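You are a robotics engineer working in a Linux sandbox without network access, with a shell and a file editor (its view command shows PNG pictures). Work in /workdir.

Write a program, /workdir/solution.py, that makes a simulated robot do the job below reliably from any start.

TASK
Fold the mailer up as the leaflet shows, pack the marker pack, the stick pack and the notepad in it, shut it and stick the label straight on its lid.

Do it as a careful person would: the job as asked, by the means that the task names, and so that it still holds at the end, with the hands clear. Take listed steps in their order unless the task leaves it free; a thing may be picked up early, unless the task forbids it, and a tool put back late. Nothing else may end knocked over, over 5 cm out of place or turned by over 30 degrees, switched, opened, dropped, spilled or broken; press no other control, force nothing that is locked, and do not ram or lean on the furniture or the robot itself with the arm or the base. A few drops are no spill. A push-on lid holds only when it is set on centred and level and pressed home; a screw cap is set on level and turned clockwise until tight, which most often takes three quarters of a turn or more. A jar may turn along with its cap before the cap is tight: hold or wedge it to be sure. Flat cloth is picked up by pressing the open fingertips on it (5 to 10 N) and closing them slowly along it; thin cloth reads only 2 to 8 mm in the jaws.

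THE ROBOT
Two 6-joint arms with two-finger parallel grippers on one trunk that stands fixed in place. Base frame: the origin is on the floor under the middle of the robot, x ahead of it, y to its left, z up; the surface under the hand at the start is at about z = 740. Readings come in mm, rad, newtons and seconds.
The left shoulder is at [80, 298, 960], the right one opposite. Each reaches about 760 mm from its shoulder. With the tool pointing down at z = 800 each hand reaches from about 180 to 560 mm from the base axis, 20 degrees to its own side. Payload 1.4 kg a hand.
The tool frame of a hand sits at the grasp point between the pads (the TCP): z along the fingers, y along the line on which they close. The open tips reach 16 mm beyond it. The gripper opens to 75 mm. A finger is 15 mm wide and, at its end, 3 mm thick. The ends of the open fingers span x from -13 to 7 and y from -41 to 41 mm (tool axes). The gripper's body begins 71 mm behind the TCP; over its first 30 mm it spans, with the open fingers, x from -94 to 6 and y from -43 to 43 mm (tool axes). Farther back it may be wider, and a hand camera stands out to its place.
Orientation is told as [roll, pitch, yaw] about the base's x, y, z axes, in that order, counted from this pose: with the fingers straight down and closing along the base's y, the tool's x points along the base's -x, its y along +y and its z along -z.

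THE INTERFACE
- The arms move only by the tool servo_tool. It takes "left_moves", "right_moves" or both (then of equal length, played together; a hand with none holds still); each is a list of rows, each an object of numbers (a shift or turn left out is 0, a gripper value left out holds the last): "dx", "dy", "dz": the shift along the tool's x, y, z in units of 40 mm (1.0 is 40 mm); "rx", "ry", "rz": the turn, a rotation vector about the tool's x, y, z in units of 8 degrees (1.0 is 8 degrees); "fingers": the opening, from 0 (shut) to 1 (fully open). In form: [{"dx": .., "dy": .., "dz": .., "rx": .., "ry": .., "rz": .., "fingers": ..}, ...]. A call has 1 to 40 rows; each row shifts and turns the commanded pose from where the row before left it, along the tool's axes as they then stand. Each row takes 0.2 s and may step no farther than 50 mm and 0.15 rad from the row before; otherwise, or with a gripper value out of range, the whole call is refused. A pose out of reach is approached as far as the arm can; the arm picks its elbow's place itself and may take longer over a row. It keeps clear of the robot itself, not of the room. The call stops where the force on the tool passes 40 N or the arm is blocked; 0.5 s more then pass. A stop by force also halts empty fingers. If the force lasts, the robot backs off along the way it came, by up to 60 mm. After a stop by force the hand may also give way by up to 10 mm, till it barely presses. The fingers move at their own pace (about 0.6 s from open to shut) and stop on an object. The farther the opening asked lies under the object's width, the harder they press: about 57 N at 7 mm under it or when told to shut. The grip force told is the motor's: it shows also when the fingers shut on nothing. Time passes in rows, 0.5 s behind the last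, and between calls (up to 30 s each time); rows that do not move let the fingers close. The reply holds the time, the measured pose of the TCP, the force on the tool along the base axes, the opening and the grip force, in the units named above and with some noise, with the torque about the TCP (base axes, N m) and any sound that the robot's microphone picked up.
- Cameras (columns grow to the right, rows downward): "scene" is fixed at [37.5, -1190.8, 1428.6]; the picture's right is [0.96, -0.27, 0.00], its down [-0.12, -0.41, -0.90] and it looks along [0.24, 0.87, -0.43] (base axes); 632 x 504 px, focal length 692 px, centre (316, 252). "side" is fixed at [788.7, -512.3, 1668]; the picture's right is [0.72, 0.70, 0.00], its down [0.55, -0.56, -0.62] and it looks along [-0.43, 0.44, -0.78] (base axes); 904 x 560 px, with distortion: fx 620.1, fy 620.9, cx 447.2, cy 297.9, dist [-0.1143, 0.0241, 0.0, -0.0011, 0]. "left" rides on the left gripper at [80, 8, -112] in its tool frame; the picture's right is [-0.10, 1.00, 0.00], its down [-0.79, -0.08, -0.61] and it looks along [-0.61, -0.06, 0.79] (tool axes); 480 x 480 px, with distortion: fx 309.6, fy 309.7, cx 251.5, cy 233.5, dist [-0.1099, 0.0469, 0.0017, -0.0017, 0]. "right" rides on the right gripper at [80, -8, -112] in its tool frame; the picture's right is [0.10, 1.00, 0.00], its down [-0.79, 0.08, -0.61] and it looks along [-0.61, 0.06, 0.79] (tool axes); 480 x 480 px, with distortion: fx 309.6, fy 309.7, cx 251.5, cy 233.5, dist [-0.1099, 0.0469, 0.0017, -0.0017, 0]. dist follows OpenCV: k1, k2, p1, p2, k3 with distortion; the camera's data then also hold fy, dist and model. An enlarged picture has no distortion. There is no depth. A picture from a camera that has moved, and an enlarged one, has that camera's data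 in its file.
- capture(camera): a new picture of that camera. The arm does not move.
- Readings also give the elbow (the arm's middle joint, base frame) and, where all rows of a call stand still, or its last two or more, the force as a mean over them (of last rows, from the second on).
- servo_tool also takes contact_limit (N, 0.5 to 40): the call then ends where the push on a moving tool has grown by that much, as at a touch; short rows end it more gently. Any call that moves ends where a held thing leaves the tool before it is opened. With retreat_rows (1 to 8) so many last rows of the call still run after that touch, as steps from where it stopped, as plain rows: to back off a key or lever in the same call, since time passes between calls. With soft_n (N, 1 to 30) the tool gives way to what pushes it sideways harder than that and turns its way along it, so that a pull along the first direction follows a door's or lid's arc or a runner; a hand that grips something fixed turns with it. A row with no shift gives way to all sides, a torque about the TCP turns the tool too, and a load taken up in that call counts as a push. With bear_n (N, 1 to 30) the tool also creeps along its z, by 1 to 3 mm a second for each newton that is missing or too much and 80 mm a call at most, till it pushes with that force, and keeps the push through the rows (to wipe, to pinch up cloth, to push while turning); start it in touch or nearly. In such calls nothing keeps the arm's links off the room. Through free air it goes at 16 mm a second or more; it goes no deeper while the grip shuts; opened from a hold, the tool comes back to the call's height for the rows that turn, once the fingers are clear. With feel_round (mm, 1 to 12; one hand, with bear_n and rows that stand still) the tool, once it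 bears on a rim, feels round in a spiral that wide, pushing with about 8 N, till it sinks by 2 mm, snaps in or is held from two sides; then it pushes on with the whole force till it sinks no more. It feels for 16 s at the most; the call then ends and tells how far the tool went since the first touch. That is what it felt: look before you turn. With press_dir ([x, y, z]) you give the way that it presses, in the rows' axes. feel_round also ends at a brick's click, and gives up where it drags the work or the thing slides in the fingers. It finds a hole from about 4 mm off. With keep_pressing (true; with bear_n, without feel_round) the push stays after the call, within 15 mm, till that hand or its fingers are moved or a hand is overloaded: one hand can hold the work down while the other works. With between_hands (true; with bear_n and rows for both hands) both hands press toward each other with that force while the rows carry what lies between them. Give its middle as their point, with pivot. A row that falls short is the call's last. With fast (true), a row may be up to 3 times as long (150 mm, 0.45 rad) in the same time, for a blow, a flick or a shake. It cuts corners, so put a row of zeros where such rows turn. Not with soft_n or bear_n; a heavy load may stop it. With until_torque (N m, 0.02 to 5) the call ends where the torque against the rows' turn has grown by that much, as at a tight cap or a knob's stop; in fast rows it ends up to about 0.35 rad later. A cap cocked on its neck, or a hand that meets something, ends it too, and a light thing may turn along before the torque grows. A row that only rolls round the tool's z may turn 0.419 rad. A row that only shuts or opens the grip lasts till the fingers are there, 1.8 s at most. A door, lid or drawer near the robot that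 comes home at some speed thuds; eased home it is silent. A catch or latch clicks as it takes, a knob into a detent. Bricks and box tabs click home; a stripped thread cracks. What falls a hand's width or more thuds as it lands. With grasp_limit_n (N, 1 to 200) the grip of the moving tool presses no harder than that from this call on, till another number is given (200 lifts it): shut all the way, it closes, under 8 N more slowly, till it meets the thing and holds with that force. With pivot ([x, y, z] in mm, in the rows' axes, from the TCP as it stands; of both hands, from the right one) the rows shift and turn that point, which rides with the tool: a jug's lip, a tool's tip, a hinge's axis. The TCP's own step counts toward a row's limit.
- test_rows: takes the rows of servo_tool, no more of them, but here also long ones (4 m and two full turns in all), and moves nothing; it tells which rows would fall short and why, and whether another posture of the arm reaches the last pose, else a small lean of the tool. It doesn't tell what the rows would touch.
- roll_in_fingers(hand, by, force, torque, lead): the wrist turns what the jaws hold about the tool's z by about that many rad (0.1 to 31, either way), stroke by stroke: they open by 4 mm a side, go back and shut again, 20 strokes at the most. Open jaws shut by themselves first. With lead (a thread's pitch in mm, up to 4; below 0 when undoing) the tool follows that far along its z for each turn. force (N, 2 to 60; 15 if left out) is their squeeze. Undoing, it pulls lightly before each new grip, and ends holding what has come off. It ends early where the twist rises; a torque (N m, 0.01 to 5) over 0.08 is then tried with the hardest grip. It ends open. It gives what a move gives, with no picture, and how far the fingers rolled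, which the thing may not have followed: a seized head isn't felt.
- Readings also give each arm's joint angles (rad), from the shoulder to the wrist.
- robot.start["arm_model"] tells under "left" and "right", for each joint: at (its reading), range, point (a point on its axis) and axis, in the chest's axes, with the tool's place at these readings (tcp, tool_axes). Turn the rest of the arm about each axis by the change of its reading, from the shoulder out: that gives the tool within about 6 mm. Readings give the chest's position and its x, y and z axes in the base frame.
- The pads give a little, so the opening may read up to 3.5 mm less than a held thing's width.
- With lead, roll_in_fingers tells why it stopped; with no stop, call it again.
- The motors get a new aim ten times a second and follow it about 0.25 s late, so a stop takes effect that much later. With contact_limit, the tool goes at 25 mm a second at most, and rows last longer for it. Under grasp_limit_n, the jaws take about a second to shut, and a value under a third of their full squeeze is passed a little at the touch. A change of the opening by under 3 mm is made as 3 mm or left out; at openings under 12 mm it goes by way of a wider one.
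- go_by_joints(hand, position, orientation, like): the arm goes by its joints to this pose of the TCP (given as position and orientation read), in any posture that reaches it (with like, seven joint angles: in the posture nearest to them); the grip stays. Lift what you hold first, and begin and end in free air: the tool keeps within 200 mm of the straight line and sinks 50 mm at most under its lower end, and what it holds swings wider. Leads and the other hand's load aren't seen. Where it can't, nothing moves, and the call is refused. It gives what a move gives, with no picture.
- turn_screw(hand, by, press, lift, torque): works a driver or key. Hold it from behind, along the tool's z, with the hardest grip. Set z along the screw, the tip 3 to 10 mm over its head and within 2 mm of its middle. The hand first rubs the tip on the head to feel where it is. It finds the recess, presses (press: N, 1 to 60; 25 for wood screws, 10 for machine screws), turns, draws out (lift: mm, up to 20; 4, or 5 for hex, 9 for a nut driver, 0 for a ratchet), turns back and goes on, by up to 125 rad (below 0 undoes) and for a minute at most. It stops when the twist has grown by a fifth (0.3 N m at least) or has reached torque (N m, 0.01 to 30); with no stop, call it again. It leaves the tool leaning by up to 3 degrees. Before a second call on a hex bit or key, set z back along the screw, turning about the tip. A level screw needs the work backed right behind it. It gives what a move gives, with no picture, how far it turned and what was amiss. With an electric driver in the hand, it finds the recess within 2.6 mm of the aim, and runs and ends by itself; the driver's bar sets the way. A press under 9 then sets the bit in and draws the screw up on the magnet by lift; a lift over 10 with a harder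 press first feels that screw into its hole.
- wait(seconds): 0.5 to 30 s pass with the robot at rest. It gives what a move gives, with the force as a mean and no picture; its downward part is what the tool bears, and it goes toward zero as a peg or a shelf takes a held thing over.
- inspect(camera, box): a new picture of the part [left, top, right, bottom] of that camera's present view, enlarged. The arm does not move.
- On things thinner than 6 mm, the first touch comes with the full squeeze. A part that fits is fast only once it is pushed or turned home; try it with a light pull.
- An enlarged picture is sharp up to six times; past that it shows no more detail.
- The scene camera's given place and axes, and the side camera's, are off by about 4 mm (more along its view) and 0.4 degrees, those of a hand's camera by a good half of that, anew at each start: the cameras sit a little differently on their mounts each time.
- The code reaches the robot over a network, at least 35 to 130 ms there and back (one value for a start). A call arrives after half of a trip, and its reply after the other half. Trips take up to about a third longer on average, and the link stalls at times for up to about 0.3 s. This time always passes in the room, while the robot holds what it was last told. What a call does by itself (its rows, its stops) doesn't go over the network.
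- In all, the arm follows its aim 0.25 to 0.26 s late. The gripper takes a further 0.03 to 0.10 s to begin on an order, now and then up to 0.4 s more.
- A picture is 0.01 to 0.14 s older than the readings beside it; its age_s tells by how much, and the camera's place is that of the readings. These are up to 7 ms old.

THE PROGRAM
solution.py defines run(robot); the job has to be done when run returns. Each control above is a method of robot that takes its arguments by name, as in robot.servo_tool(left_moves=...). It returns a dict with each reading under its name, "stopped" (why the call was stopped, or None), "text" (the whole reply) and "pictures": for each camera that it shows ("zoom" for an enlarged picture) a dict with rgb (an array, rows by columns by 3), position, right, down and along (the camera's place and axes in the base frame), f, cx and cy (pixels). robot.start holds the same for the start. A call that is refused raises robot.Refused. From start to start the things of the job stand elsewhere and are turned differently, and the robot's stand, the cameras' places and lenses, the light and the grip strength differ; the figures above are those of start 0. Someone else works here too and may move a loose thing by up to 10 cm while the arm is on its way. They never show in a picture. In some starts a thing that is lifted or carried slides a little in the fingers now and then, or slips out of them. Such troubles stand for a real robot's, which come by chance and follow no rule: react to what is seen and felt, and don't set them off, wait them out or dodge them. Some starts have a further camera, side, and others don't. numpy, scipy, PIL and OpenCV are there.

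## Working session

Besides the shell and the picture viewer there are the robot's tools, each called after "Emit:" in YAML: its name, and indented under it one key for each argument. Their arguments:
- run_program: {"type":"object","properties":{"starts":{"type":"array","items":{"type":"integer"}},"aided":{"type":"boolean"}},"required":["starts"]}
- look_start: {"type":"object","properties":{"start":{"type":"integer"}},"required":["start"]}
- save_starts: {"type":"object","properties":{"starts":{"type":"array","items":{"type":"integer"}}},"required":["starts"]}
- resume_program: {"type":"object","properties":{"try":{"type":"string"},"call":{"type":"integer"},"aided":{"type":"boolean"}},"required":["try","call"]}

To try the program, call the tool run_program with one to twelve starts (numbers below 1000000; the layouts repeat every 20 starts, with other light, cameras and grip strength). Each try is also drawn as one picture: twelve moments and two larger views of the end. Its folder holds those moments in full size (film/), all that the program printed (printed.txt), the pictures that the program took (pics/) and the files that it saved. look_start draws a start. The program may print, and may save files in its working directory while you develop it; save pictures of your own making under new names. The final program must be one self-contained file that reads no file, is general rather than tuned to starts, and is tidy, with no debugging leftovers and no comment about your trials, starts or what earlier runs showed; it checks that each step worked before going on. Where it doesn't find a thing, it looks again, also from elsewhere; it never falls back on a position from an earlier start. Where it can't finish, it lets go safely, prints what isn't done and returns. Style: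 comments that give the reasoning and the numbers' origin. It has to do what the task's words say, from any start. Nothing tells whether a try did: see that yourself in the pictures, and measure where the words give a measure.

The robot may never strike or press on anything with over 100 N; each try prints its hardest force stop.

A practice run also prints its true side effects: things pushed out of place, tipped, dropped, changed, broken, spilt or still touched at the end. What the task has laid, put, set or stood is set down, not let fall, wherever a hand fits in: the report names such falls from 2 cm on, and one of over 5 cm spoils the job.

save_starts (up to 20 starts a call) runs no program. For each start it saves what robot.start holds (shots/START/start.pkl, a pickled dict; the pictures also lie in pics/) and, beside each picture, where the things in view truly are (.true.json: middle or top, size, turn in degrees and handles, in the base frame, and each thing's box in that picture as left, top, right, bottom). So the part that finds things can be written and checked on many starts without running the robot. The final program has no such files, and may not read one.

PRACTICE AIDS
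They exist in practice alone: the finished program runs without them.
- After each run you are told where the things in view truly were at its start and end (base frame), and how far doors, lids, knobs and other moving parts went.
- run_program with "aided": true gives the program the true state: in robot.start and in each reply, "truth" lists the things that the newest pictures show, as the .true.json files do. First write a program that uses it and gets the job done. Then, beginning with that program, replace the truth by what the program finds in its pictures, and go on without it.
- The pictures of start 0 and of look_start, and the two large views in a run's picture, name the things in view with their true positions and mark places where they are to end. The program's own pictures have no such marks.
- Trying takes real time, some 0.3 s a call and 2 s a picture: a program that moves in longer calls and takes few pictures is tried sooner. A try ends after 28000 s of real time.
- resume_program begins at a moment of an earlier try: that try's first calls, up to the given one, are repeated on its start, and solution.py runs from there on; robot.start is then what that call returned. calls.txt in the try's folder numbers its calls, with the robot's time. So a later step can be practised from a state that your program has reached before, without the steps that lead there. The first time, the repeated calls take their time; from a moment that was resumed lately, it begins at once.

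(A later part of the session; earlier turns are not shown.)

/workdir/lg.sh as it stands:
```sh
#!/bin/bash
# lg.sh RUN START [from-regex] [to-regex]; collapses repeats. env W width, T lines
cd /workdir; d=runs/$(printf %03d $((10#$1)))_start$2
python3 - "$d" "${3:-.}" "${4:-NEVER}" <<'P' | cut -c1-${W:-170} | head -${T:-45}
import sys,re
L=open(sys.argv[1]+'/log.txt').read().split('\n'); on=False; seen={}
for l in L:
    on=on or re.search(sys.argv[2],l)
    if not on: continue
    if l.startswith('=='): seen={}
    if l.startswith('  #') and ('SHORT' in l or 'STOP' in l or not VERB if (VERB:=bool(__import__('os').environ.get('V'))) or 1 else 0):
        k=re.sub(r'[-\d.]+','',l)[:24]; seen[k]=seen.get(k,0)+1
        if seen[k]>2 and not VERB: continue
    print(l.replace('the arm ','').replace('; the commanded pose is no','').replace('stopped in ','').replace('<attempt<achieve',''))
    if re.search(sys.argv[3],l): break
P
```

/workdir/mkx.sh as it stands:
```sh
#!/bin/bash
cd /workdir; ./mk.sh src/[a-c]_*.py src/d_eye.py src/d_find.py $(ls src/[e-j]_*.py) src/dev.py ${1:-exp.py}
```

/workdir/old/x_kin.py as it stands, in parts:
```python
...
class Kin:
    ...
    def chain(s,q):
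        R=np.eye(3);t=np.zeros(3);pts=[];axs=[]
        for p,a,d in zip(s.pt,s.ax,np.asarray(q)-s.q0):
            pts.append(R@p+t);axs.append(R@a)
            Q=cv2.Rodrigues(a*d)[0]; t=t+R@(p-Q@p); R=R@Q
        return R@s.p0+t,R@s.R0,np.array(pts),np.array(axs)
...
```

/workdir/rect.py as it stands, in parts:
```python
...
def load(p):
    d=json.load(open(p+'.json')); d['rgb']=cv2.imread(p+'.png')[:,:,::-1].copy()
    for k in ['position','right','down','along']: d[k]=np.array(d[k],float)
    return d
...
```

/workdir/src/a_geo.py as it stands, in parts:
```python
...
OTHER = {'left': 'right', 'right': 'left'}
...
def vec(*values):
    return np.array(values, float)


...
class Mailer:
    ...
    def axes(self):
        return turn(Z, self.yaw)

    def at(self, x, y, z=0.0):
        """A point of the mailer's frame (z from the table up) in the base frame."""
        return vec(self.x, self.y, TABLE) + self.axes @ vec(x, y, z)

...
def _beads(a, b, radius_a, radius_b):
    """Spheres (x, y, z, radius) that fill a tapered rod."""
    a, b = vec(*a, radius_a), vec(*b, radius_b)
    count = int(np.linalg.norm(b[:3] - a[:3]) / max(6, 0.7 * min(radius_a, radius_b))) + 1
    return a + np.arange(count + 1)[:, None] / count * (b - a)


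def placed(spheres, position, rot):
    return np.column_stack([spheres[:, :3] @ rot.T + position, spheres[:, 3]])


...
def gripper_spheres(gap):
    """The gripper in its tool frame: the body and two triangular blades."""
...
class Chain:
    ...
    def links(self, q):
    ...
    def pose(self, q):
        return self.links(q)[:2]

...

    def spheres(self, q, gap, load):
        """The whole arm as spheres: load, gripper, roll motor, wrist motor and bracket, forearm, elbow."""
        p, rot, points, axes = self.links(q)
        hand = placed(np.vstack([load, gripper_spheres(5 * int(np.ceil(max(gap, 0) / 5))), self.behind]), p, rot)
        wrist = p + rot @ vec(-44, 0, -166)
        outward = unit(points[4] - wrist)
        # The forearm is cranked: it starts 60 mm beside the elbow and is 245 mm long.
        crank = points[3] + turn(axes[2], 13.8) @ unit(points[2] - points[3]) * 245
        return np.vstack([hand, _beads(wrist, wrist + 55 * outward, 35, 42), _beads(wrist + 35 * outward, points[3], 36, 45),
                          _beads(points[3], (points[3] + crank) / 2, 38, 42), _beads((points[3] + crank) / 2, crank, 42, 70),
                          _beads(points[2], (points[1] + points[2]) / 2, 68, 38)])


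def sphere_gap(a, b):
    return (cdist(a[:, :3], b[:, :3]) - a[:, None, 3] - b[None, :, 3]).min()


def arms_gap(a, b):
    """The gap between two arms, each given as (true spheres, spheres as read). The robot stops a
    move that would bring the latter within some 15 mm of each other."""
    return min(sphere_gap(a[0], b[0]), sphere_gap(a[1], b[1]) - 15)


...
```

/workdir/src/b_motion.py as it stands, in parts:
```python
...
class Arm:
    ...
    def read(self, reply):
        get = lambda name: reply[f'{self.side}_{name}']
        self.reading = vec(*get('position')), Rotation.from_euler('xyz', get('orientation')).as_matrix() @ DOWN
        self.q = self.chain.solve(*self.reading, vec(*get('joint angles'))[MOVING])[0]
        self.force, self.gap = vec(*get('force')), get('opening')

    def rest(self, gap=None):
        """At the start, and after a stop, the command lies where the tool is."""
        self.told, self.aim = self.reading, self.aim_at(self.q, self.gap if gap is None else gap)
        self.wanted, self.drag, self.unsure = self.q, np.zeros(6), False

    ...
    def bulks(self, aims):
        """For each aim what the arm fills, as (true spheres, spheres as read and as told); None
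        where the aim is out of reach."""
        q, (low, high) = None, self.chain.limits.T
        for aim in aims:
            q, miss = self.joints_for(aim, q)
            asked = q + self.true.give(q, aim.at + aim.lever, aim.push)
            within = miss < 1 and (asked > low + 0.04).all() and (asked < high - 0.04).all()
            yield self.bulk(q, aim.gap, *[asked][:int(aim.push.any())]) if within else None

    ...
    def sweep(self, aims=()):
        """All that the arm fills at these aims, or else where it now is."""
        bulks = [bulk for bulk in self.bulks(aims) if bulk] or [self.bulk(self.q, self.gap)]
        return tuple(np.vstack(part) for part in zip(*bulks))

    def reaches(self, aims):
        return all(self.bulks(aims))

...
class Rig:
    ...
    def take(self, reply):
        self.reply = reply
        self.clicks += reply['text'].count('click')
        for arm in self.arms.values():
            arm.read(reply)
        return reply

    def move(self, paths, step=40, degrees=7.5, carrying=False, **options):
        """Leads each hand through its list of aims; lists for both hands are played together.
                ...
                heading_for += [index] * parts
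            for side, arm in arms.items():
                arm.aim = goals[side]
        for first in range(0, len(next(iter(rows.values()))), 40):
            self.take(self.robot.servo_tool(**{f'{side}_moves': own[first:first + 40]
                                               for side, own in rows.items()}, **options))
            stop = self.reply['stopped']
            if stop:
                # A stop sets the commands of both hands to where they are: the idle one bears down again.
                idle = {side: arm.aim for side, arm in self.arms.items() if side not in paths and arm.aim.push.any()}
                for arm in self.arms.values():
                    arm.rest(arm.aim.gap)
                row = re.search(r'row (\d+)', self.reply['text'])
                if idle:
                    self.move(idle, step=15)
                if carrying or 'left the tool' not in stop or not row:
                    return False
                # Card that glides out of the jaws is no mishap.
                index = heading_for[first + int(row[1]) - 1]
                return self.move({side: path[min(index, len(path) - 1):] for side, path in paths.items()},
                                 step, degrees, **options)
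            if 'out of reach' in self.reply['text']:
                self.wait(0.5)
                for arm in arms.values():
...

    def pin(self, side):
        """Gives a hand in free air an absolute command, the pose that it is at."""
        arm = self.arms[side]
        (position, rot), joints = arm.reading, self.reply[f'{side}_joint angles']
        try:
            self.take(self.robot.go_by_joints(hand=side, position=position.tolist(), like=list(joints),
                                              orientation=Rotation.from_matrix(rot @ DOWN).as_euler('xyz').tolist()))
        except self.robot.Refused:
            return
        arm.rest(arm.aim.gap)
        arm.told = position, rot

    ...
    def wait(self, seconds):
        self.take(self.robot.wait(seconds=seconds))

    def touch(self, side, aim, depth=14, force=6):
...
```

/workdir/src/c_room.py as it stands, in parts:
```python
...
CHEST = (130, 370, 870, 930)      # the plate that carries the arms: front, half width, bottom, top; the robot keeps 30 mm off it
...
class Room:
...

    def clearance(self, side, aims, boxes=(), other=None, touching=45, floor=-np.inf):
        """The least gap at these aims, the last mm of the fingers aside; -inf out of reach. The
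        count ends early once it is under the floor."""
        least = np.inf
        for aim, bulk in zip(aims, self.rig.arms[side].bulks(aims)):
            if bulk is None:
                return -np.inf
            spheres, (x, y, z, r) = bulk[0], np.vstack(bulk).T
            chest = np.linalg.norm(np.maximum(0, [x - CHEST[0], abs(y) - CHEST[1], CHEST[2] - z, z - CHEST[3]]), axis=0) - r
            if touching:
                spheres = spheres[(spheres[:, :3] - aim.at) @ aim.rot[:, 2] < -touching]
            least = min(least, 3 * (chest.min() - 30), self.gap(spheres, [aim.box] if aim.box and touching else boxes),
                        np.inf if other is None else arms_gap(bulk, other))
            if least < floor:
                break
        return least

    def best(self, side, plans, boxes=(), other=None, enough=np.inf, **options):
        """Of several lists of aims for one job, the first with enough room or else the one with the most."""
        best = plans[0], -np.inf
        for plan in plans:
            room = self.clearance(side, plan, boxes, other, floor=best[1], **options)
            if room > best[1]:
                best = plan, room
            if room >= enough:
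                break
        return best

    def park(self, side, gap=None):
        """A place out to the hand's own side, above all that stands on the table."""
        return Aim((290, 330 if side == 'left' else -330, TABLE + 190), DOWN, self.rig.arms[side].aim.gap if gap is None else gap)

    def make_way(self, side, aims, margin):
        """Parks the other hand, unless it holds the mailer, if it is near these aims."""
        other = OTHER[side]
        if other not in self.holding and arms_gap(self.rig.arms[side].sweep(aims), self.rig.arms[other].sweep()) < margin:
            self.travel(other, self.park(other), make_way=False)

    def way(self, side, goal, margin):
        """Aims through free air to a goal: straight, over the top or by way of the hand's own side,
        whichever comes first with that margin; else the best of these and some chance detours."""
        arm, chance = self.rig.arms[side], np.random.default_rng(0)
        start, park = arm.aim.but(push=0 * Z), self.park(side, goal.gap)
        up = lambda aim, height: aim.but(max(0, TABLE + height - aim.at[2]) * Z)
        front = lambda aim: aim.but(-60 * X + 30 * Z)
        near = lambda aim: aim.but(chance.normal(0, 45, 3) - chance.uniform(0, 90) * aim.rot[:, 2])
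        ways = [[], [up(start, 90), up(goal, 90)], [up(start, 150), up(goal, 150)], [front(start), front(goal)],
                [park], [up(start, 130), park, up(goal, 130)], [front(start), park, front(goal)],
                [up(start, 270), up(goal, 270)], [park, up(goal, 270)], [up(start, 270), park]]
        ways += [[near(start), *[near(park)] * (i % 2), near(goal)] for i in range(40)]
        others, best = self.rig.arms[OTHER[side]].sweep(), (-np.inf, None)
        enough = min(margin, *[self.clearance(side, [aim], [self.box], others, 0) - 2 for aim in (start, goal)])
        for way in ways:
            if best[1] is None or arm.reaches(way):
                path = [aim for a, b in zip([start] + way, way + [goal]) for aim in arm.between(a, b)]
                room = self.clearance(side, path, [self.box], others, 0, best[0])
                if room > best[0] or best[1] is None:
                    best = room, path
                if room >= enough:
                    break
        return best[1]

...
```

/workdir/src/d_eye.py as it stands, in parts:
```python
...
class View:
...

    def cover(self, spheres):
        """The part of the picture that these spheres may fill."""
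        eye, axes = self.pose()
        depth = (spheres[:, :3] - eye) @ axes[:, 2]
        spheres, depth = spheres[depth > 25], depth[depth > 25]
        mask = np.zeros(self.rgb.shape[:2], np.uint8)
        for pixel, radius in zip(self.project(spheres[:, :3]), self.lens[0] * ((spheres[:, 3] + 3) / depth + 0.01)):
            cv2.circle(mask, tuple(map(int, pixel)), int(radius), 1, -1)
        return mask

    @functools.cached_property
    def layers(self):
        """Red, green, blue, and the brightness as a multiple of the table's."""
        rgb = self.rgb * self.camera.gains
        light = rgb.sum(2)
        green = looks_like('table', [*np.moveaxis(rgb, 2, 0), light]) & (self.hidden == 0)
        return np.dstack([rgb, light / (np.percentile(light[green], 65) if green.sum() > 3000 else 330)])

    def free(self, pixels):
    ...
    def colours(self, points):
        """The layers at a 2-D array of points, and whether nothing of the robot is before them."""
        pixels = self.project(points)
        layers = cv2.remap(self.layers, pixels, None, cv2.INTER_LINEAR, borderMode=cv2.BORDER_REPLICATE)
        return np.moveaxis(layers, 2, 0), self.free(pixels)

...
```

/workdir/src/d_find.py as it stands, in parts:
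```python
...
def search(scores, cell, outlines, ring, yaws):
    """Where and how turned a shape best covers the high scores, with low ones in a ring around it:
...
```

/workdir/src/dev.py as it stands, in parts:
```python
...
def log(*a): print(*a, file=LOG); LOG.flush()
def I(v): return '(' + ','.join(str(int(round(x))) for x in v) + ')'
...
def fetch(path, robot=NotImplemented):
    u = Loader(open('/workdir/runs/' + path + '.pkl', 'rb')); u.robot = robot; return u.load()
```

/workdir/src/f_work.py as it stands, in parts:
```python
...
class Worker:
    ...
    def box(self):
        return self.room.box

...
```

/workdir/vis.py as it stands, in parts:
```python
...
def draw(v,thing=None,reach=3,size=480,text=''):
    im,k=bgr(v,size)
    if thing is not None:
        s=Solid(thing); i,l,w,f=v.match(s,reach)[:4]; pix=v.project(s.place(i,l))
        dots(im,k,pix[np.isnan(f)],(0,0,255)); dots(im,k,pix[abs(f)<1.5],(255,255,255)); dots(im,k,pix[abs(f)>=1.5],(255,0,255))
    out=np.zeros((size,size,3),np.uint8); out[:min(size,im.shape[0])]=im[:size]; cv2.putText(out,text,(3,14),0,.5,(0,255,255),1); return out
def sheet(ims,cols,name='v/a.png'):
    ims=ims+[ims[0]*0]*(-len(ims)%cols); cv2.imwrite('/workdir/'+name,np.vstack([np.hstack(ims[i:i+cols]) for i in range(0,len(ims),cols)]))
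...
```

```bash
cd /workdir && T=32 W=150 ./lg.sh 93 6 'be\+ done'; echo; T=40 ./lg.sh 93 16 'sf\+ done'
```

```text
== be+ done, call 319, 653s real, cpu 54, clock 598
  #328 touch left 0.7
 #338 look3 [380,-5,-91] e(-1,1)-0.2 sh0.87 outer-=0-0 top-=2+7 inner-=26-6
  #342 touch left 2.0
 #354 look4 [380,-5,-91] e(-1,1)-0.2 sh0.88 outer-=20-0 top-=3+5 inner-=41-4
== sf- done, call 354, 741s real, cpu 60, clock 663
  #364 touch right 0.0
 #374 look3 [380,-5,-91] e(0,1)-0.2 sh0.89 outer+=0-0 top+=0+4 inner+=23-4 top-=3+5 inner-=41-5
  #378 touch right 1.0
 #390 look4 [380,-5,-91] e(1,1)-0.1 sh0.89 outer+=24+0 top+=2+5 inner+=40-6 top-=3+5 inner-=41-5
== sf+ done, call 390, 831s real, cpu 66, clock 740
  #395 SHORT right hand : row 8 (row 8: would meet the other arm; short by 4.0 mm and 0.052 rad) back_wall<walls<<lambda> {'l': '(49,24,83,55,85,-13)'
  #396 back_wall r(100,95,35) e(1,-3,-12) F(-1,2,1) o2 HANDS-3   > at=(376,-4,-92,0) front=90 back=18 frontE+=90 backE+=90 outer+=24 top+=2 inner+=39 
 #401 look3 [376,-4,-92] e(0,3)+0.5 sh0.86 back=18+0 backE-=95+1 backE+=90-0 top+=2+5 inner+=39-6 top-=3+5 inner-=41-5
  #402 travel l(-83,126,74) e(16,35,-9) F(-2,-3,0) o36  IK7  > at=(377,-4,-92,0)
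 #414 look3 [343,1,-92] e(0,2)+0.3 sh0.88 back=22-0 backE-=91-2 backE+=90+3 top+=2+5 inner+=39-6 top-=3+6 inner-=40-5
 #426 look3 [338,6,-93] e(0,3)+0.1 sh0.85 back=48-0 backE-=92+4 backE+=89+0 top+=2+5 inner+=39-6 top-=3+6 inner-=40-4
 #441 look3 [346,4,-92] e(0,2)-0.3 sh0.79 back=88-2 backE-=90-3 backE+=89+4 top+=2+5 inner+=39-5 top-=3+6 inner-=40-5
  #442 STOP: row 14 (right hand): the force on the tool passed its limit at 44 N (the readings are fro
  #443 travel r(214,12,54) e(-21,-22,9) F(0,0,-3) o10    > at=(346,4,-92,0) back=88 lid=-3 backE+=89 outer+=9 top+=-1 inner+=26 backE-=89 inner-=40 wi
  #444 STOP: row 2 (right hand): the force on the tool passed its limit at 47 N (the readings are from
  #445 travel r(214,13,60) e(-21,-21,15) F(3,-3,4) o9    > at=(347,4,-92,0) outer+=11 inner+=27 wing-=-1
  #447 roll r(213,13,64) e(100,-21,-18) F(4,-4,10) o9    > outer+=13 inner+=28 backE-=88
 #459 look3 [344,6,-94] e(1,2)+0.5 sh0.76 outer+=17+0 top+=2+7 inner+=37-7 backE+=88+5 top-=3+6 inner-=40-5
  #465 roll r(227,17,60) e(114,-17,-22) F(6,-6,8) o10    > 
 #481 look3 [348,18,-93] e(0,2)-0.1 sh0.79 outer+=-0+13 top+=5+12 inner+=63-12 lid=-5+5 backE-=93-6 top-=3+6 inner-=40-5
 #543 look3 [336,9,-97] e(0,3)+0.2 sh0.71 outer+=-0+8 top+=1+14 inner+=88-15 back=88-4 lid=-6+6 frontE+=82+10 backE+=100-5 backE-=92-5 top-=3+6 inner-
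 #561 look3 [338,9,-96] e(0,2)-0.4 sh0.76 outer+=8+1 top+=4+13 inner+=89-13 back=89-4 lid=-7+7 frontE+=82+9 backE+=90+5 backE-=93-6 top-=3+6 inner-=40
UNFINISHED could not roll a side wall in


== sf+ done, call 420, 849s real, cpu 63, clock 764
 #430 look3 [388,68,-90] e(0,2)-0.1 sh0.89 back=28-0 backE-=93+0 backE+=90-2
 #442 look3 [385,66,-89] e(0,3)-0.1 sh0.82 back=55-0 backE-=90-2 backE+=91+2
 #457 look3 [392,67,-90] e(0,3)-0.1 sh0.84 back=87-1 backE-=90+3 backE+=89-0
 #489 look4 [395,66,-88] e(-1,2)-0.0 sh0.91 back=89-1 front=90+2
 #524 look4 [395,66,-88] e(-1,3)-0.3 sh0.88 lid=-1-1
== walls done, call 524, 1148s real, cpu 79, clock 937
  #526 touch left 29.6
 #531 marker pack seen (534,409,84) err (4,4,0) z10 t0
 #534 marker pack seen (530,412,84) err (0,8,0) z10 t0
  #537 STOP: row 4 (left hand): the force on the tool changed by as much as was asked; the commanded p
  #537 carry l(-345,141,20) e(-4,-1,12) F(1,-3,2) o64    > at=(395,66,-88,0) front=90 back=89 lid=-1 frontE+=90 backE+=90 outer+=90 top+=88 inner+=92 wing+=-1 frontE-=90 
 #547 look4 [395,66,-88] e(-1,2)-0.4 sh0.91 
 #551 marker pack in tray true (-334,147,10) turn -8 tilt 0 seen None
 #554 marker pack seen (535,406,84) err (5,1,0) z10 t0
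 #557 marker pack seen (531,411,85) err (1,6,1) z10 t0
  #560 STOP: row 4 (left hand): the force on the tool changed by as much as was asked; the commanded p
  #560 carry l(-342,146,20) e(-1,2,12) F(1,-4,1) o65    > 
 #570 look4 [395,66,-88] e(-2,2)-0.3 sh0.85 
 #573 marker pack in tray true (-334,147,10) turn -8 tilt 0 seen None
 #576 marker pack seen (530,408,86) err (0,3,2) z10 t0
 #579 marker pack seen (528,408,88) err (-2,3,4) z10 t0
 #591 look4 [395,66,-88] e(-2,2)-0.4 sh0.85 
 #594 marker pack in tray true (-334,147,10) turn -8 tilt 0 seen None
 #597 marker pack seen (532,405,80) err (2,0,-4) z10 t0
 #600 marker pack seen (528,408,86) err (-2,3,2) z10 t0
 #612 look4 [395,66,-88] e(-1,2)-0.3 sh0.86 
 #615 marker pack in tray true (-334,147,10) turn -8 tilt 0 seen None
 #618 marker pack seen (534,405,82) err (4,0,-2) z10 t0
UNFINISHED could not pack the marker pack
```

```bash
cd /workdir && T=30 W=130 ./lg.sh 93 12 . 'lay done'; T=50 W=150 ./lg.sh 93 12 'sf\+ done'
```

```text
  #23 SHORT left hand : row 14 (row 14: would meet the robot's body; short by 8.0 mm and 0.07 rad) travel<take_from<calibrate<surv
  #24 travel l(188,125,193) e(-9,0,1) F(0,2,1) o0    > at=(433,134,136,0) L=(352,-286,815,-63,0,814,816)
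  #25 SHORT left hand : row 1 (row 1: would meet the robot's body; short by 17.0 mm and 0.07 rad) travel<take_from<calibrate<surve
  #26 travel l(188,125,193) e(-9,0,1) F(0,1,1) o0    > 
== survey done, call 114, 135s real, cpu 15, clock 177
 #117 stick pack seen (200,308,84) err (0,-1,3) z10 t0
  #118 SHORT left hand : row 1 (row 1: would meet the robot's body; short by 16.0 mm and 0.017 rad) travel<carry<attempt<set_aside
  #119 travel l(285,32,78) e(-3,-5,34) F(-2,-4,4) o66    > 
  #121 SHORT left hand : row 28 (row 28: would meet the robot's body; short by 6.0 mm and 0.07 rad) travel<carry<attempt<set_aside
  #122 travel l(283,29,56) e(-6,-8,12) F(-1,0,2) o66    > 
  #124 carry l(283,29,56) e(-6,-8,47) F(-1,0,2) o66    > 
 #130 stick pack seen (216,309,92) err (16,0,11) z10 t0
 #133 stick pack seen (197,310,81) err (-3,1,0) z10 t0
  #140 carry l(288,36,43) e(-3,-3,34) F(-1,-1,2) o67    > 
 #150 stick pack seen (211,310,96) err (11,1,14) z10 t0
 #154 stick pack seen (200,309,76) err (0,0,-5) z10 t0
 #157 stick pack seen (202,308,85) err (2,0,4) z10 t0
 #170 stick pack seen (217,310,93) err (17,1,12) z10 t0
 #173 marker pack seen (468,454,102) err (1,4,2) z10 t0
 #186 marker pack seen (420,466,88) err (10,0,0) z10 t0
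 #194 look4 [433,134,136] e(0,0)-0.2 sh0.93 
 #211 look4 [427,142,-169] e(0,0)-0.4 sh0.92 
 #228 look4 [401,132,-126] e(0,0)-0.1 sh0.93 
 #245 look4 [352,76,-109] e(0,-1)+0.5 sh0.94 
 #262 look4 [383,87,-92] e(0,0)-0.2 sh0.92 
== lay done, call 262, 375s real, cpu 35, clock 426
== sf+ done, call 566, 1116s real, cpu 85, clock 1019
 #576 look3 [379,154,-98] e(1,0)+0.5 sh0.86 back=23-0 backE-=90-2 backE+=93+2 top-=1+7 inner-=39-6
  #577 travel r(105,78,79) e(6,-6,-6) F(0,0,1) o36  IK23  > at=(379,154,-97,0) front=90 back=23 frontE+=91 backE+=93 outer+=22 top+=8 inner+=32 wing+=
  #578 pinch r(110,70,40) e(11,-14,0) F(1,-1,1) o36  IK23  > 
  #579 pinch r(105,71,39) e(5,-14,-1) F(1,-1,1) o2  IK23  > at=(377,153,-98,0) backE+=87 backE-=89
 #588 look3 [387,151,-97 t1] e(1,0)+0.1 sh0.83 back=57+0 backE-=89+1 backE+=90-0 top-=1+7 inner-=39-6
 #603 look3 [388,151,-96] e(0,0)+0.2 sh0.81 back=87-1 backE-=90+0 backE+=90-3 top-=1+7 inner-=39-6
 #635 look4 [392,152,-97] e(1,1)-0.5 sh0.87 back=88-1 front=90+1 inner+=86+4 top-=1+7 inner-=39-6
  #668 STOP: row 1 (left hand): the force on the tool passed its limit at 42 N (the readings are from 
  #669 bear l(-104,32,20) e(-3,-2,0) F(2,-7,17) o17    > at=(392,155,-96,0) back=89 lid=-1 frontE+=90 backE+=90 outer+=90 top+=94 inner+=86 frontE-=90
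  #670 STOP: row 8 (left hand): the force on the tool passed its limit at 52 N (the readings are from 
  #671 bear l(-103,34,21) e(-2,0,3) F(0,-7,16) o17    > 
 #682 look4 [393,153,-96] e(-1,0)-0.3 sh0.89 lid=-1-1 inner+=86+4
== walls done, call 682, 1429s real, cpu 100, clock 1215
 #685 marker pack seen (410,469,86) err (0,2,-2) z10 t0
 #703 look4 [393,153,-96] e(0,0)-0.3 sh0.90 inner+=86+4
 #707 marker pack in tray true (1,24,13) turn 2 tilt 0 seen (2,18) 5
== marker done, call 707, 1466s real, cpu 102, clock 1259
 #710 stick pack seen (199,310,80) err (-1,0,-1) z10 t0
  #711 SHORT left hand : row 32 (row 32: would meet the robot's body; short by 14.0 mm and 0.122 rad) travel<carry {'l': '(-36,25,135,49,70,31)', 'r':
  #712 travel l(-136,-206,56) e(-2,5,12) F(0,2,1) o64    > at=(393,153,-96,0) wing+=0
  #714 SHORT left hand : row 1 (row 1: would meet the robot's body; short by 7.0 mm and 0.07 rad) travel<carry {'l': '(-36,25,135,49,70,31)', 'r': '(-
  #715 travel l(-136,-206,56) e(-2,5,12) F(0,0,1) o64    > 
  #717 carry l(-136,-206,56) e(-2,5,47) F(1,0,1) o64    > 
 #728 look4 [393,153,-96] e(0,0)-0.3 sh0.93 inner+=86+4
 #732 stick pack in tray true (-135,-208,10) turn -3 tilt 0 seen None
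 #739 stick pack seen (212,309,92) err (12,0,10) z10 t0
 #745 stick pack seen (200,310,77) err (0,1,-4) z10 t0
  #752 carry l(-132,-206,45) e(2,2,36) F(-1,1,2) o65    > 
 #763 look4 [393,153,-96] e(0,0)-0.3 sh0.94 inner+=86+4
 #767 stick pack in tray true (-135,-208,10) turn -3 tilt 0 seen None
 #770 stick pack seen (217,310,92) err (17,1,11) z10 t0
 #773 stick pack seen (199,310,80) err (-1,1,-1) z10 t0
 #790 look4 [393,153,-96] e(0,0)-0.3 sh0.94 inner+=86+4
 #794 stick pack in tray true (-135,-208,10) turn -3 tilt 0 seen None
 #797 stick pack seen (217,310,92) err (17,1,12) z10 t0
 #800 stick pack seen (200,309,80) err (0,0,-2) z10 t0
 #818 look4 [393,153,-96] e(0,0)-0.3 sh0.93 inner+=86+4
 #822 stick pack in tray true (-135,-208,10) turn -3 tilt 0 seen None
 #825 stick pack seen (217,310,93) err (17,1,12) z10 t0
UNFINISHED could not pack the stick pack
```

```bash
cd /workdir && cat > k6.py <<'E'
exec(open('vis.py').read())
import ast
rig,room,eyes,spy=fetch('093_start19/cp_survey'); D=pickle.load(open('runs/094_start19/probe.pkl','rb'))
def name(a,i,gap=75):
    g=len(gripper_spheres(gap)); b=len(a.chain.behind)
    return 'grip' if i<g else ('cam' if i-g<b-3 else 'roll') if i<g+b else f'a{i-g-b}'
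def body(side,q):
    a=rig.arms[side]; S=a.chain.spheres(q,75,a.load); x,y,z,r=S.T
    g=np.linalg.norm(np.maximum(0,[x-CHEST[0],abs(y)-CHEST[1],CHEST[2]-z,z-CHEST[3]]),axis=0)-r; i=g.argmin()
    col=np.hypot(x,y)-r; k=col.argmin()
    return f'{g[i]:.0f} {name(a,i)} {I(S[i])} col {col[k]:.0f} {name(a,k)}'
for mover,qs,q0,txt in D:
    m=re.search(r"row (\d+): the arm would meet the robot's body; short by ([\d.]+)",txt)
    if m and int(m[1])>4: print('probe',body(mover,qs[int(m[1])-4]))
for d in sorted(glob.glob('runs/0[89]*/log.txt')):
    last=None
    for l in open(d):
        if "robot's body" in l and '{' in l:
            j=ast.literal_eval(l[l.index('{'):]); side='left' if 'left hand' in l else 'right'; q=np.radians(eval(j[side[0]]))
            if last is not None and abs(last-q).max()<.08: continue
            last=q; print(d[5:16],l[2:7],re.search(r'short by [^)]*',l)[0],j[side[0]],body(side,q))
E
python3 k6.py; V=1 T=12 W=230 ./lg.sh 93 6 '#441'
```

```text
probe 27 cam (173,69,851,20) col 166 cam
probe 26 cam (172,76,853,20) col 169 cam
probe -18 cam (81,-56,868,20) col 59 a7
087_start9/ #153  short by 12.0 mm and 0.0 rad (32,19,137,12,98,34) 23 cam (173,-156,862,20) col 212 cam
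087_start9/ #159  short by 7.0 mm and 0.0 rad (44,29,123,18,99,47) 26 cam (174,70,856,20) col 168 cam
087_start9/ #203  short by 4.0 mm and 0.0 rad (46,33,116,22,101,50) 36 cam (184,44,854,20) col 169 cam
087_start9/ #224  short by 9.0 mm and 0.0 rad (38,26,129,14,99,41) 34 cam (181,110,853,20) col 192 cam
093_start1/ #271  short by 11.0 mm and 0.0 rad (63,32,114,36,86,-28) 23 grip (158,-42,846,13) col 122 a20
093_start12 #23 S short by 8.0 mm and 0.07 rad (46,-37,140,47,96,5) 42 grip (171,140,956,7) col 195 grip
093_start12 #118  short by 16.0 mm and 0.017 rad (-41,20,137,53,66,34) 24 grip (167,364,887,13) col 322 a26
093_start12 #121  short by 6.0 mm and 0.07 rad (-38,23,138,47,68,32) 26 grip (169,364,866,13) col 325 a26
093_start12 #134  short by 2.0 mm and 0.087 rad (-33,27,134,48,72,26) 39 grip (180,374,857,13) col 328 a26
093_start12 #144  short by 9.0 mm and 0.0 rad (-4,-15,134,66,90,-5) 52 grip (185,273,901,3) col 229 a21
093_start12 #158  short by 4.0 mm and 0.035 rad (-39,23,138,46,67,34) 29 grip (172,365,865,13) col 326 a26
093_start12 #733  short by 13.0 mm and 0.0 rad (0,-15,134,65,90,-1) 57 grip (190,261,899,3) col 232 a21
093_start12 #741  short by 2.0 mm and 0.052 rad (37,16,141,49,114,-45) 27 grip (170,258,889,13) col 206 a20
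093_start12 #746  short by 2.0 mm and 0.087 rad (-34,28,135,47,70,27) 36 grip (176,369,853,13) col 331 a26
093_start3/ #274  short by 7.0 mm and 0.0 rad (65,31,115,29,88,-24) 23 grip (158,-62,848,13) col 115 a20
 #441 look3 [346,4,-92] e(0,2)-0.3 sh0.79 back=88-2 backE-=90-3 backE+=89+4 top+=2+5 inner+=39-5 top-=3+6 inner-=40-5
  #442 STOP: row 14 (right hand): the force on the tool passed its limit at 44 N (the readings are fro
  #443 travel r(214,12,54) e(-21,-22,9) F(0,0,-3) o10    > at=(346,4,-92,0) back=88 lid=-3 backE+=89 outer+=9 top+=-1 inner+=26 backE-=89 inner-=40 wing-=0
  #444 STOP: row 2 (right hand): the force on the tool passed its limit at 47 N (the readings are from
  #445 travel r(214,13,60) e(-21,-21,15) F(3,-3,4) o9    > at=(347,4,-92,0) outer+=11 inner+=27 wing-=-1
  #446 STOP: row 3 (right hand): the force on the tool passed its limit at 47 N (the readings are from
  #447 roll r(213,13,64) e(100,-21,-18) F(4,-4,10) o9    > outer+=13 inner+=28 backE-=88
 #459 look3 [344,6,-94] e(1,2)+0.5 sh0.76 outer+=17+0 top+=2+7 inner+=37-7 backE+=88+5 top-=3+6 inner-=40-5
  #460 STOP: row 16 (right hand): the force on the tool passed its limit at 60 N (the readings are fro
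  #461 travel r(228,15,55) e(-7,-19,10) F(1,-1,1) o10    > at=(343,6,-94,0) backE+=88 outer+=17 top+=2 inner+=37 backE-=91
  #462 STOP: row 2 (right hand): the force on the tool passed its limit at 47 N (the readings are from
  #463 travel r(227,17,58) e(-8,-17,13) F(5,-5,8) o10    > at=(344,6,-94,0)
```

```bash
cd /workdir && head -3 runs/093_start3/log.txt | cut -c1-200; sed -n '18,24p' runs/093_start3/calls.txt | cut -c1-200; grep -n "#115" runs/093_start3/log.txt | cut -c1-250; cat > k6.py <<'E'
exec(open('vis.py').read())
R=[v for v in fetch('093_start19/rec') if v.tag.startswith('tray')]; ims=[draw(v,text=v.tag,size=400) for v in R[2:3]]
v=R[2]; v.errors=[v.camera.error,v.play,v.camera.arm.error]
grid = np.stack(np.meshgrid(np.arange(-95, 96, 10), np.arange(-62, 63, 10), 42, indexing='ij'), -1)[:, :, 0]
(r,g,b,l),f=v.colours(v.box.at(0,0)+grid@v.box.axes.T); B=(b-g)/(r+g+b+30); np.set_printoptions(precision=2); print(np.percentile(B,25),B[9],l[9],(r/g)[9],f[9])
rig,room,eyes,spy=fetch('093_start3/cp_survey')
import os
for f in sorted(glob.glob('runs/093_start3/pics/02[0-4]*.png'))[:2]: ims.append(cv2.resize(cv2.imread(f),(400,400)))
sheet(ims,3)
E
python3 k6.py
```

```text
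  #21 STOP: stopped (left hand): the force on the tool passed its limit at 40 N (the readings are from after the
== survey done, call 110, 126s real, cpu 14, clock 164
 #113 notepad seen (429,200,120) err (1,-1,-2) z9 t0
18 26.1 s wait
19 26.2 s capture
20 28.4 s servo_tool
21 31.1 s wait
22 31.1 s capture
23 34.8 s servo_tool
24 36.3 s wait
4:  #115 STOP: stopped in row 2 (left hand): the force on the tool passed its limit at 46 N (the readings are from 
5:  #115 carry l(-236,-119,-4) e(11,30,-10) F(2,4,18) o74    > at=(466,-85,-114,0) L=(405,-472,815,-52,0,814,816)
-0.19611949 [-0.13 -0.18 -0.13  0.1   0.02  0.02  0.01  0.01  0.02 -0.02 -0.1  -0.17 -0.19] [0.44 0.18 0.3  0.4  1.2  1.15 0.96 0.89 1.16 0.3  0.32 0.33 0.6 ] [1.38 1.4  0.89 1.55 1.7  1.8  1.69 1.7  1.8  1.98 1.27 1.42 1.43] [False False False False False False False False False False False False False]
```

View /workdir/v/a.png

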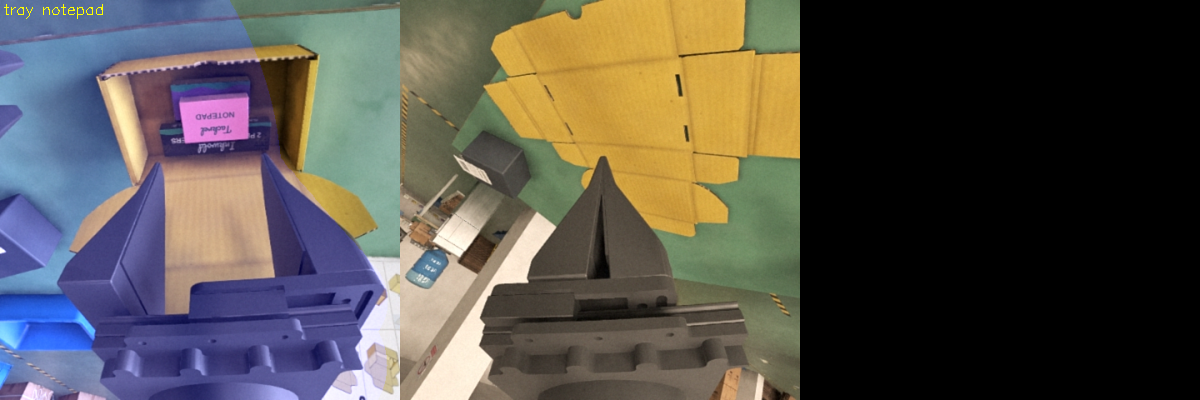

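```bash
cd /workdir && cat > k6.py <<'E'
exec(open('vis.py').read())
rig,room,eyes,spy=fetch('093_start19/cp_survey'); a=rig.arms['left']
for q in ((46,-37,140,47,96,5),(-4,-15,134,66,90,-5),(0,-15,134,65,90,-1),(-33,27,134,48,72,26),(-34,28,135,47,70,27),(46,33,116,22,101,50)):
    q=np.radians(q); p,rot,pts,ax=a.chain.links(q); hand=placed(np.vstack([gripper_spheres(75),a.chain.behind]),p,rot)
    up=np.vstack([_beads(pts[0]-30*Z,pts[1],40,45),_beads(pts[1],pts[2],45,38)]); G=cdist(hand[:,:3],up[:,:3])-hand[:,None,3]-up[None,:,3]; i,k=np.unravel_index(G.argmin(),G.shape)
    print(round(G.min()),I(hand[i]),I(up[k]),I(pts[0]),I(pts[1]),I(pts[2]))
E
python3 k6.py
```

```text
-9 (98,261,1004,20) (63,297,981,44) (60,300,919) (74,285,960) (-37,400,1171)
-8 (109,323,1044,20) (59,300,1036,43) (60,300,919) (80,301,960) (12,296,1215)
-10 (111,310,1041,20) (59,300,1036,43) (60,300,919) (80,300,960) (12,300,1215)
46 (194,311,957,20) (87,317,984,44) (60,300,919) (77,311,960) (177,376,1195)
47 (194,310,956,20) (87,318,983,44) (60,300,919) (76,311,960) (179,380,1193)
219 (184,44,854,20) (94,265,1004,44) (60,300,919) (74,285,960) (174,182,1181)
```

```bash
cd /workdir && python3 - <<'E'
def edit(p, *pairs):
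    s=open(p).read()
    for a,b in zip(pairs[::2],pairs[1::2]):
        assert s.count(a)==1,(p,s.count(a),a)
        s=s.replace(a,b)
    open(p,'w').write(s)
def between(p,a,b,new):
    s=open(p).read(); i=s.index(a); k=s.index(b,i) if b else len(s); open(p,'w').write(s[:i]+new+s[k:])
open('ed.py','w').write('''def edit(p, *pairs):
    p='/workdir/src/'+p; s=open(p).read()
    for a,b in zip(pairs[::2],pairs[1::2]):
        assert s.count(a)==1,(p,s.count(a),a)
        s=s.replace(a,b)
    open(p,'w').write(s)
def between(p,a,b,new):
    p='/workdir/src/'+p; s=open(p).read(); i=s.index(a); k=s.index(b,i) if b else len(s); open(p,'w').write(s[:i]+new+s[k:])
''')
exec(open('ed.py').read())
edit('b_motion.py','''                # A stop sets the commands of both hands to where they are: the idle one bears down again.
                idle = {side: arm.aim for side, arm in self.arms.items() if side not in paths and arm.aim.push.any()}
                for arm in self.arms.values():
                    arm.rest(arm.aim.gap)
                row = re.search(r'row (\\d+)', self.reply['text'])
                if idle:
                    self.move(idle, step=15)
''','''                row = re.search(r'row (\\d+)', self.reply['text'])
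                self.after_stop(paths)
''','''    def pin(self, side):''','''    def after_stop(self, moved):
        """A stop sets the commands of both hands to where they are: an idle one bears down again."""
        idle = {side: arm.aim for side, arm in self.arms.items() if side not in moved and arm.aim.push.any()}
        for arm in self.arms.values():
            arm.rest(arm.aim.gap)
        if idle:
            self.move(idle, step=15)

    def pin(self, side):''','''        self.take(self.robot.wait(seconds=seconds))
''','''        if self.take(self.robot.wait(seconds=seconds))['stopped']:
            self.after_stop(())
''','''            within = miss < 1 and (asked > low + 0.04).all() and (asked < high - 0.04).all()
''','''            within = miss < 1 and (asked > low + 0.04).all() and (asked < high - 0.04).all() and not self.chain.folded_up(q)
''')
edit('a_geo.py','''    def spheres(self, q, gap, load):''','''    def folded_up(self, q):
        """Whether the hand's camera would meet the upper arm."""
        p, rot, points, _ = self.links(q)
        return sphere_gap(placed(self.behind, p, rot), _beads(points[1], points[2], 45, 38)) < 0

    def spheres(self, q, gap, load):''')
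between('c_room.py','    def clearance(self','    def best(self','''    def gaps(self, side, aims, boxes, other, touching):
        """The arm's least gap at each of these aims, the last mm of the fingers aside; -inf out of reach."""
        for aim, bulk in zip(aims, self.rig.arms[side].bulks(aims)):
            if bulk is None:
                yield -np.inf
                continue
            spheres, (x, y, z, r) = bulk[0], np.vstack(bulk).T
            chest = np.linalg.norm(np.maximum(0, [x - CHEST[0], abs(y) - CHEST[1], CHEST[2] - z, z - CHEST[3]]), axis=0) - r
            if touching:
                spheres = spheres[(spheres[:, :3] - aim.at) @ aim.rot[:, 2] < -touching]
            yield min(3 * (chest.min() - 30), self.gap(spheres, [aim.box] if aim.box and touching else boxes),
                      np.inf if other is None else arms_gap(bulk, other))

    def clearance(self, side, aims, boxes=(), other=None, touching=45, floor=-np.inf):
        """The least of those gaps. The count ends early once it is under the floor."""
        least = np.inf
        for gap in self.gaps(side, aims, boxes, other, touching):
            least = min(least, gap)
            if least <= floor:
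                break
        return least

''')
between('c_room.py',"        others, best = self.rig.arms[OTHER[side]].sweep()",None,'''        others, best = self.rig.arms[OTHER[side]].sweep(), (np.inf, None)
        ends = [(aim.at, max(gap, -60) - 2) for aim in (start, goal) for gap in self.gaps(side, [aim], [self.box], others, 0)]
        for way in ways:
            if best[1] is None or arm.reaches(way):
                path, lack = [aim for a, b in zip([start] + way, way + [goal]) for aim in arm.between(a, b)], 0
                for aim, gap in zip(path, self.gaps(side, path, [self.box], others, 0)):
                    # Where an end is tight, the margin is due only as the hand gets away from there.
                    due = min(margin, *[own + max(0, np.linalg.norm(aim.at - at) - 30) / 4 for at, own in ends])
                    lack += np.clip(due - gap, 0, 100) ** 2
                    if lack >= best[0]:
                        break
                else:
                    best = lack, path
                if lack == 0:
                    break
        return best[1]

    def travel(self, side, goal, margin=14, apart=20, **options):
        """Takes a hand to a goal; if it is held up, once more with a wider margin. The other hand
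        makes way if it is not this far apart."""
        arm = self.rig.arms[side]
        for more in (0, 20):
            if apart:
                self.make_way(side, arm.between(arm.aim, goal), apart + 2 * more)
            if arm.unsure or np.linalg.norm(arm.told[0] - arm.reading[0]) > 25:
                self.rig.pin(side)
            if self.rig.move({side: self.way(side, goal, margin + more)}, **options):
                return True
        return False
''')
edit('c_room.py','self.travel(other, self.park(other), make_way=False)','self.travel(other, self.park(other), apart=0)')
edit('c_room.py','''        if other not in self.holding and arms_gap(self.rig.arms[side].sweep(aims), self.rig.arms[other].sweep()) < margin:
''','''        if (other not in self.holding and np.linalg.norm(self.rig.arms[other].aim.at - self.park(other).at) > 10
                and arms_gap(self.rig.arms[side].sweep(aims), self.rig.arms[other].sweep()) < margin):
''')
between('d_eye.py','    def cover(self, spheres):','    @functools.cached_property','''    def cover(self, spheres):
        """The part of the picture that these spheres may fill."""
        (eye, axes), (fx, fy, cx, cy) = self.pose(), self.lens
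        height, width = self.rgb.shape[:2]
        pixels = np.float32(np.dstack(np.meshgrid(np.arange(1.5, width, 4), np.arange(1.5, height, 4))))
        rays = cv2.undistortPoints(pixels.reshape(-1, 1, 2), vec((fx, 0, cx), (0, fy, cy), (0, 0, 1)),
                                   vec(*self.distortion) if self.distortion is not None else None)[:, 0]
        rays = np.c_[rays, np.ones(len(rays), np.float32)]
        centres = (spheres[:, :3] - eye) @ axes
        far = np.linalg.norm(centres, axis=1)
        radii = np.minimum(spheres[:, 3] + 3 + far / 100, 0.9 * far)
        inside = rays / np.linalg.norm(rays, axis=1)[:, None] @ np.float32(centres.T) > np.sqrt(far ** 2 - radii ** 2)
        return cv2.resize(np.uint8(inside.any(1)).reshape(pixels.shape[:2]), (width, height), interpolation=cv2.INTER_NEAREST)

''')
E
grep -n "correct(" src/*.py | grep -v dev
```

```text
src/b_motion.py:58:    def correct(self, play=np.zeros(6)):
src/d_find.py:252:                arm.correct()
```

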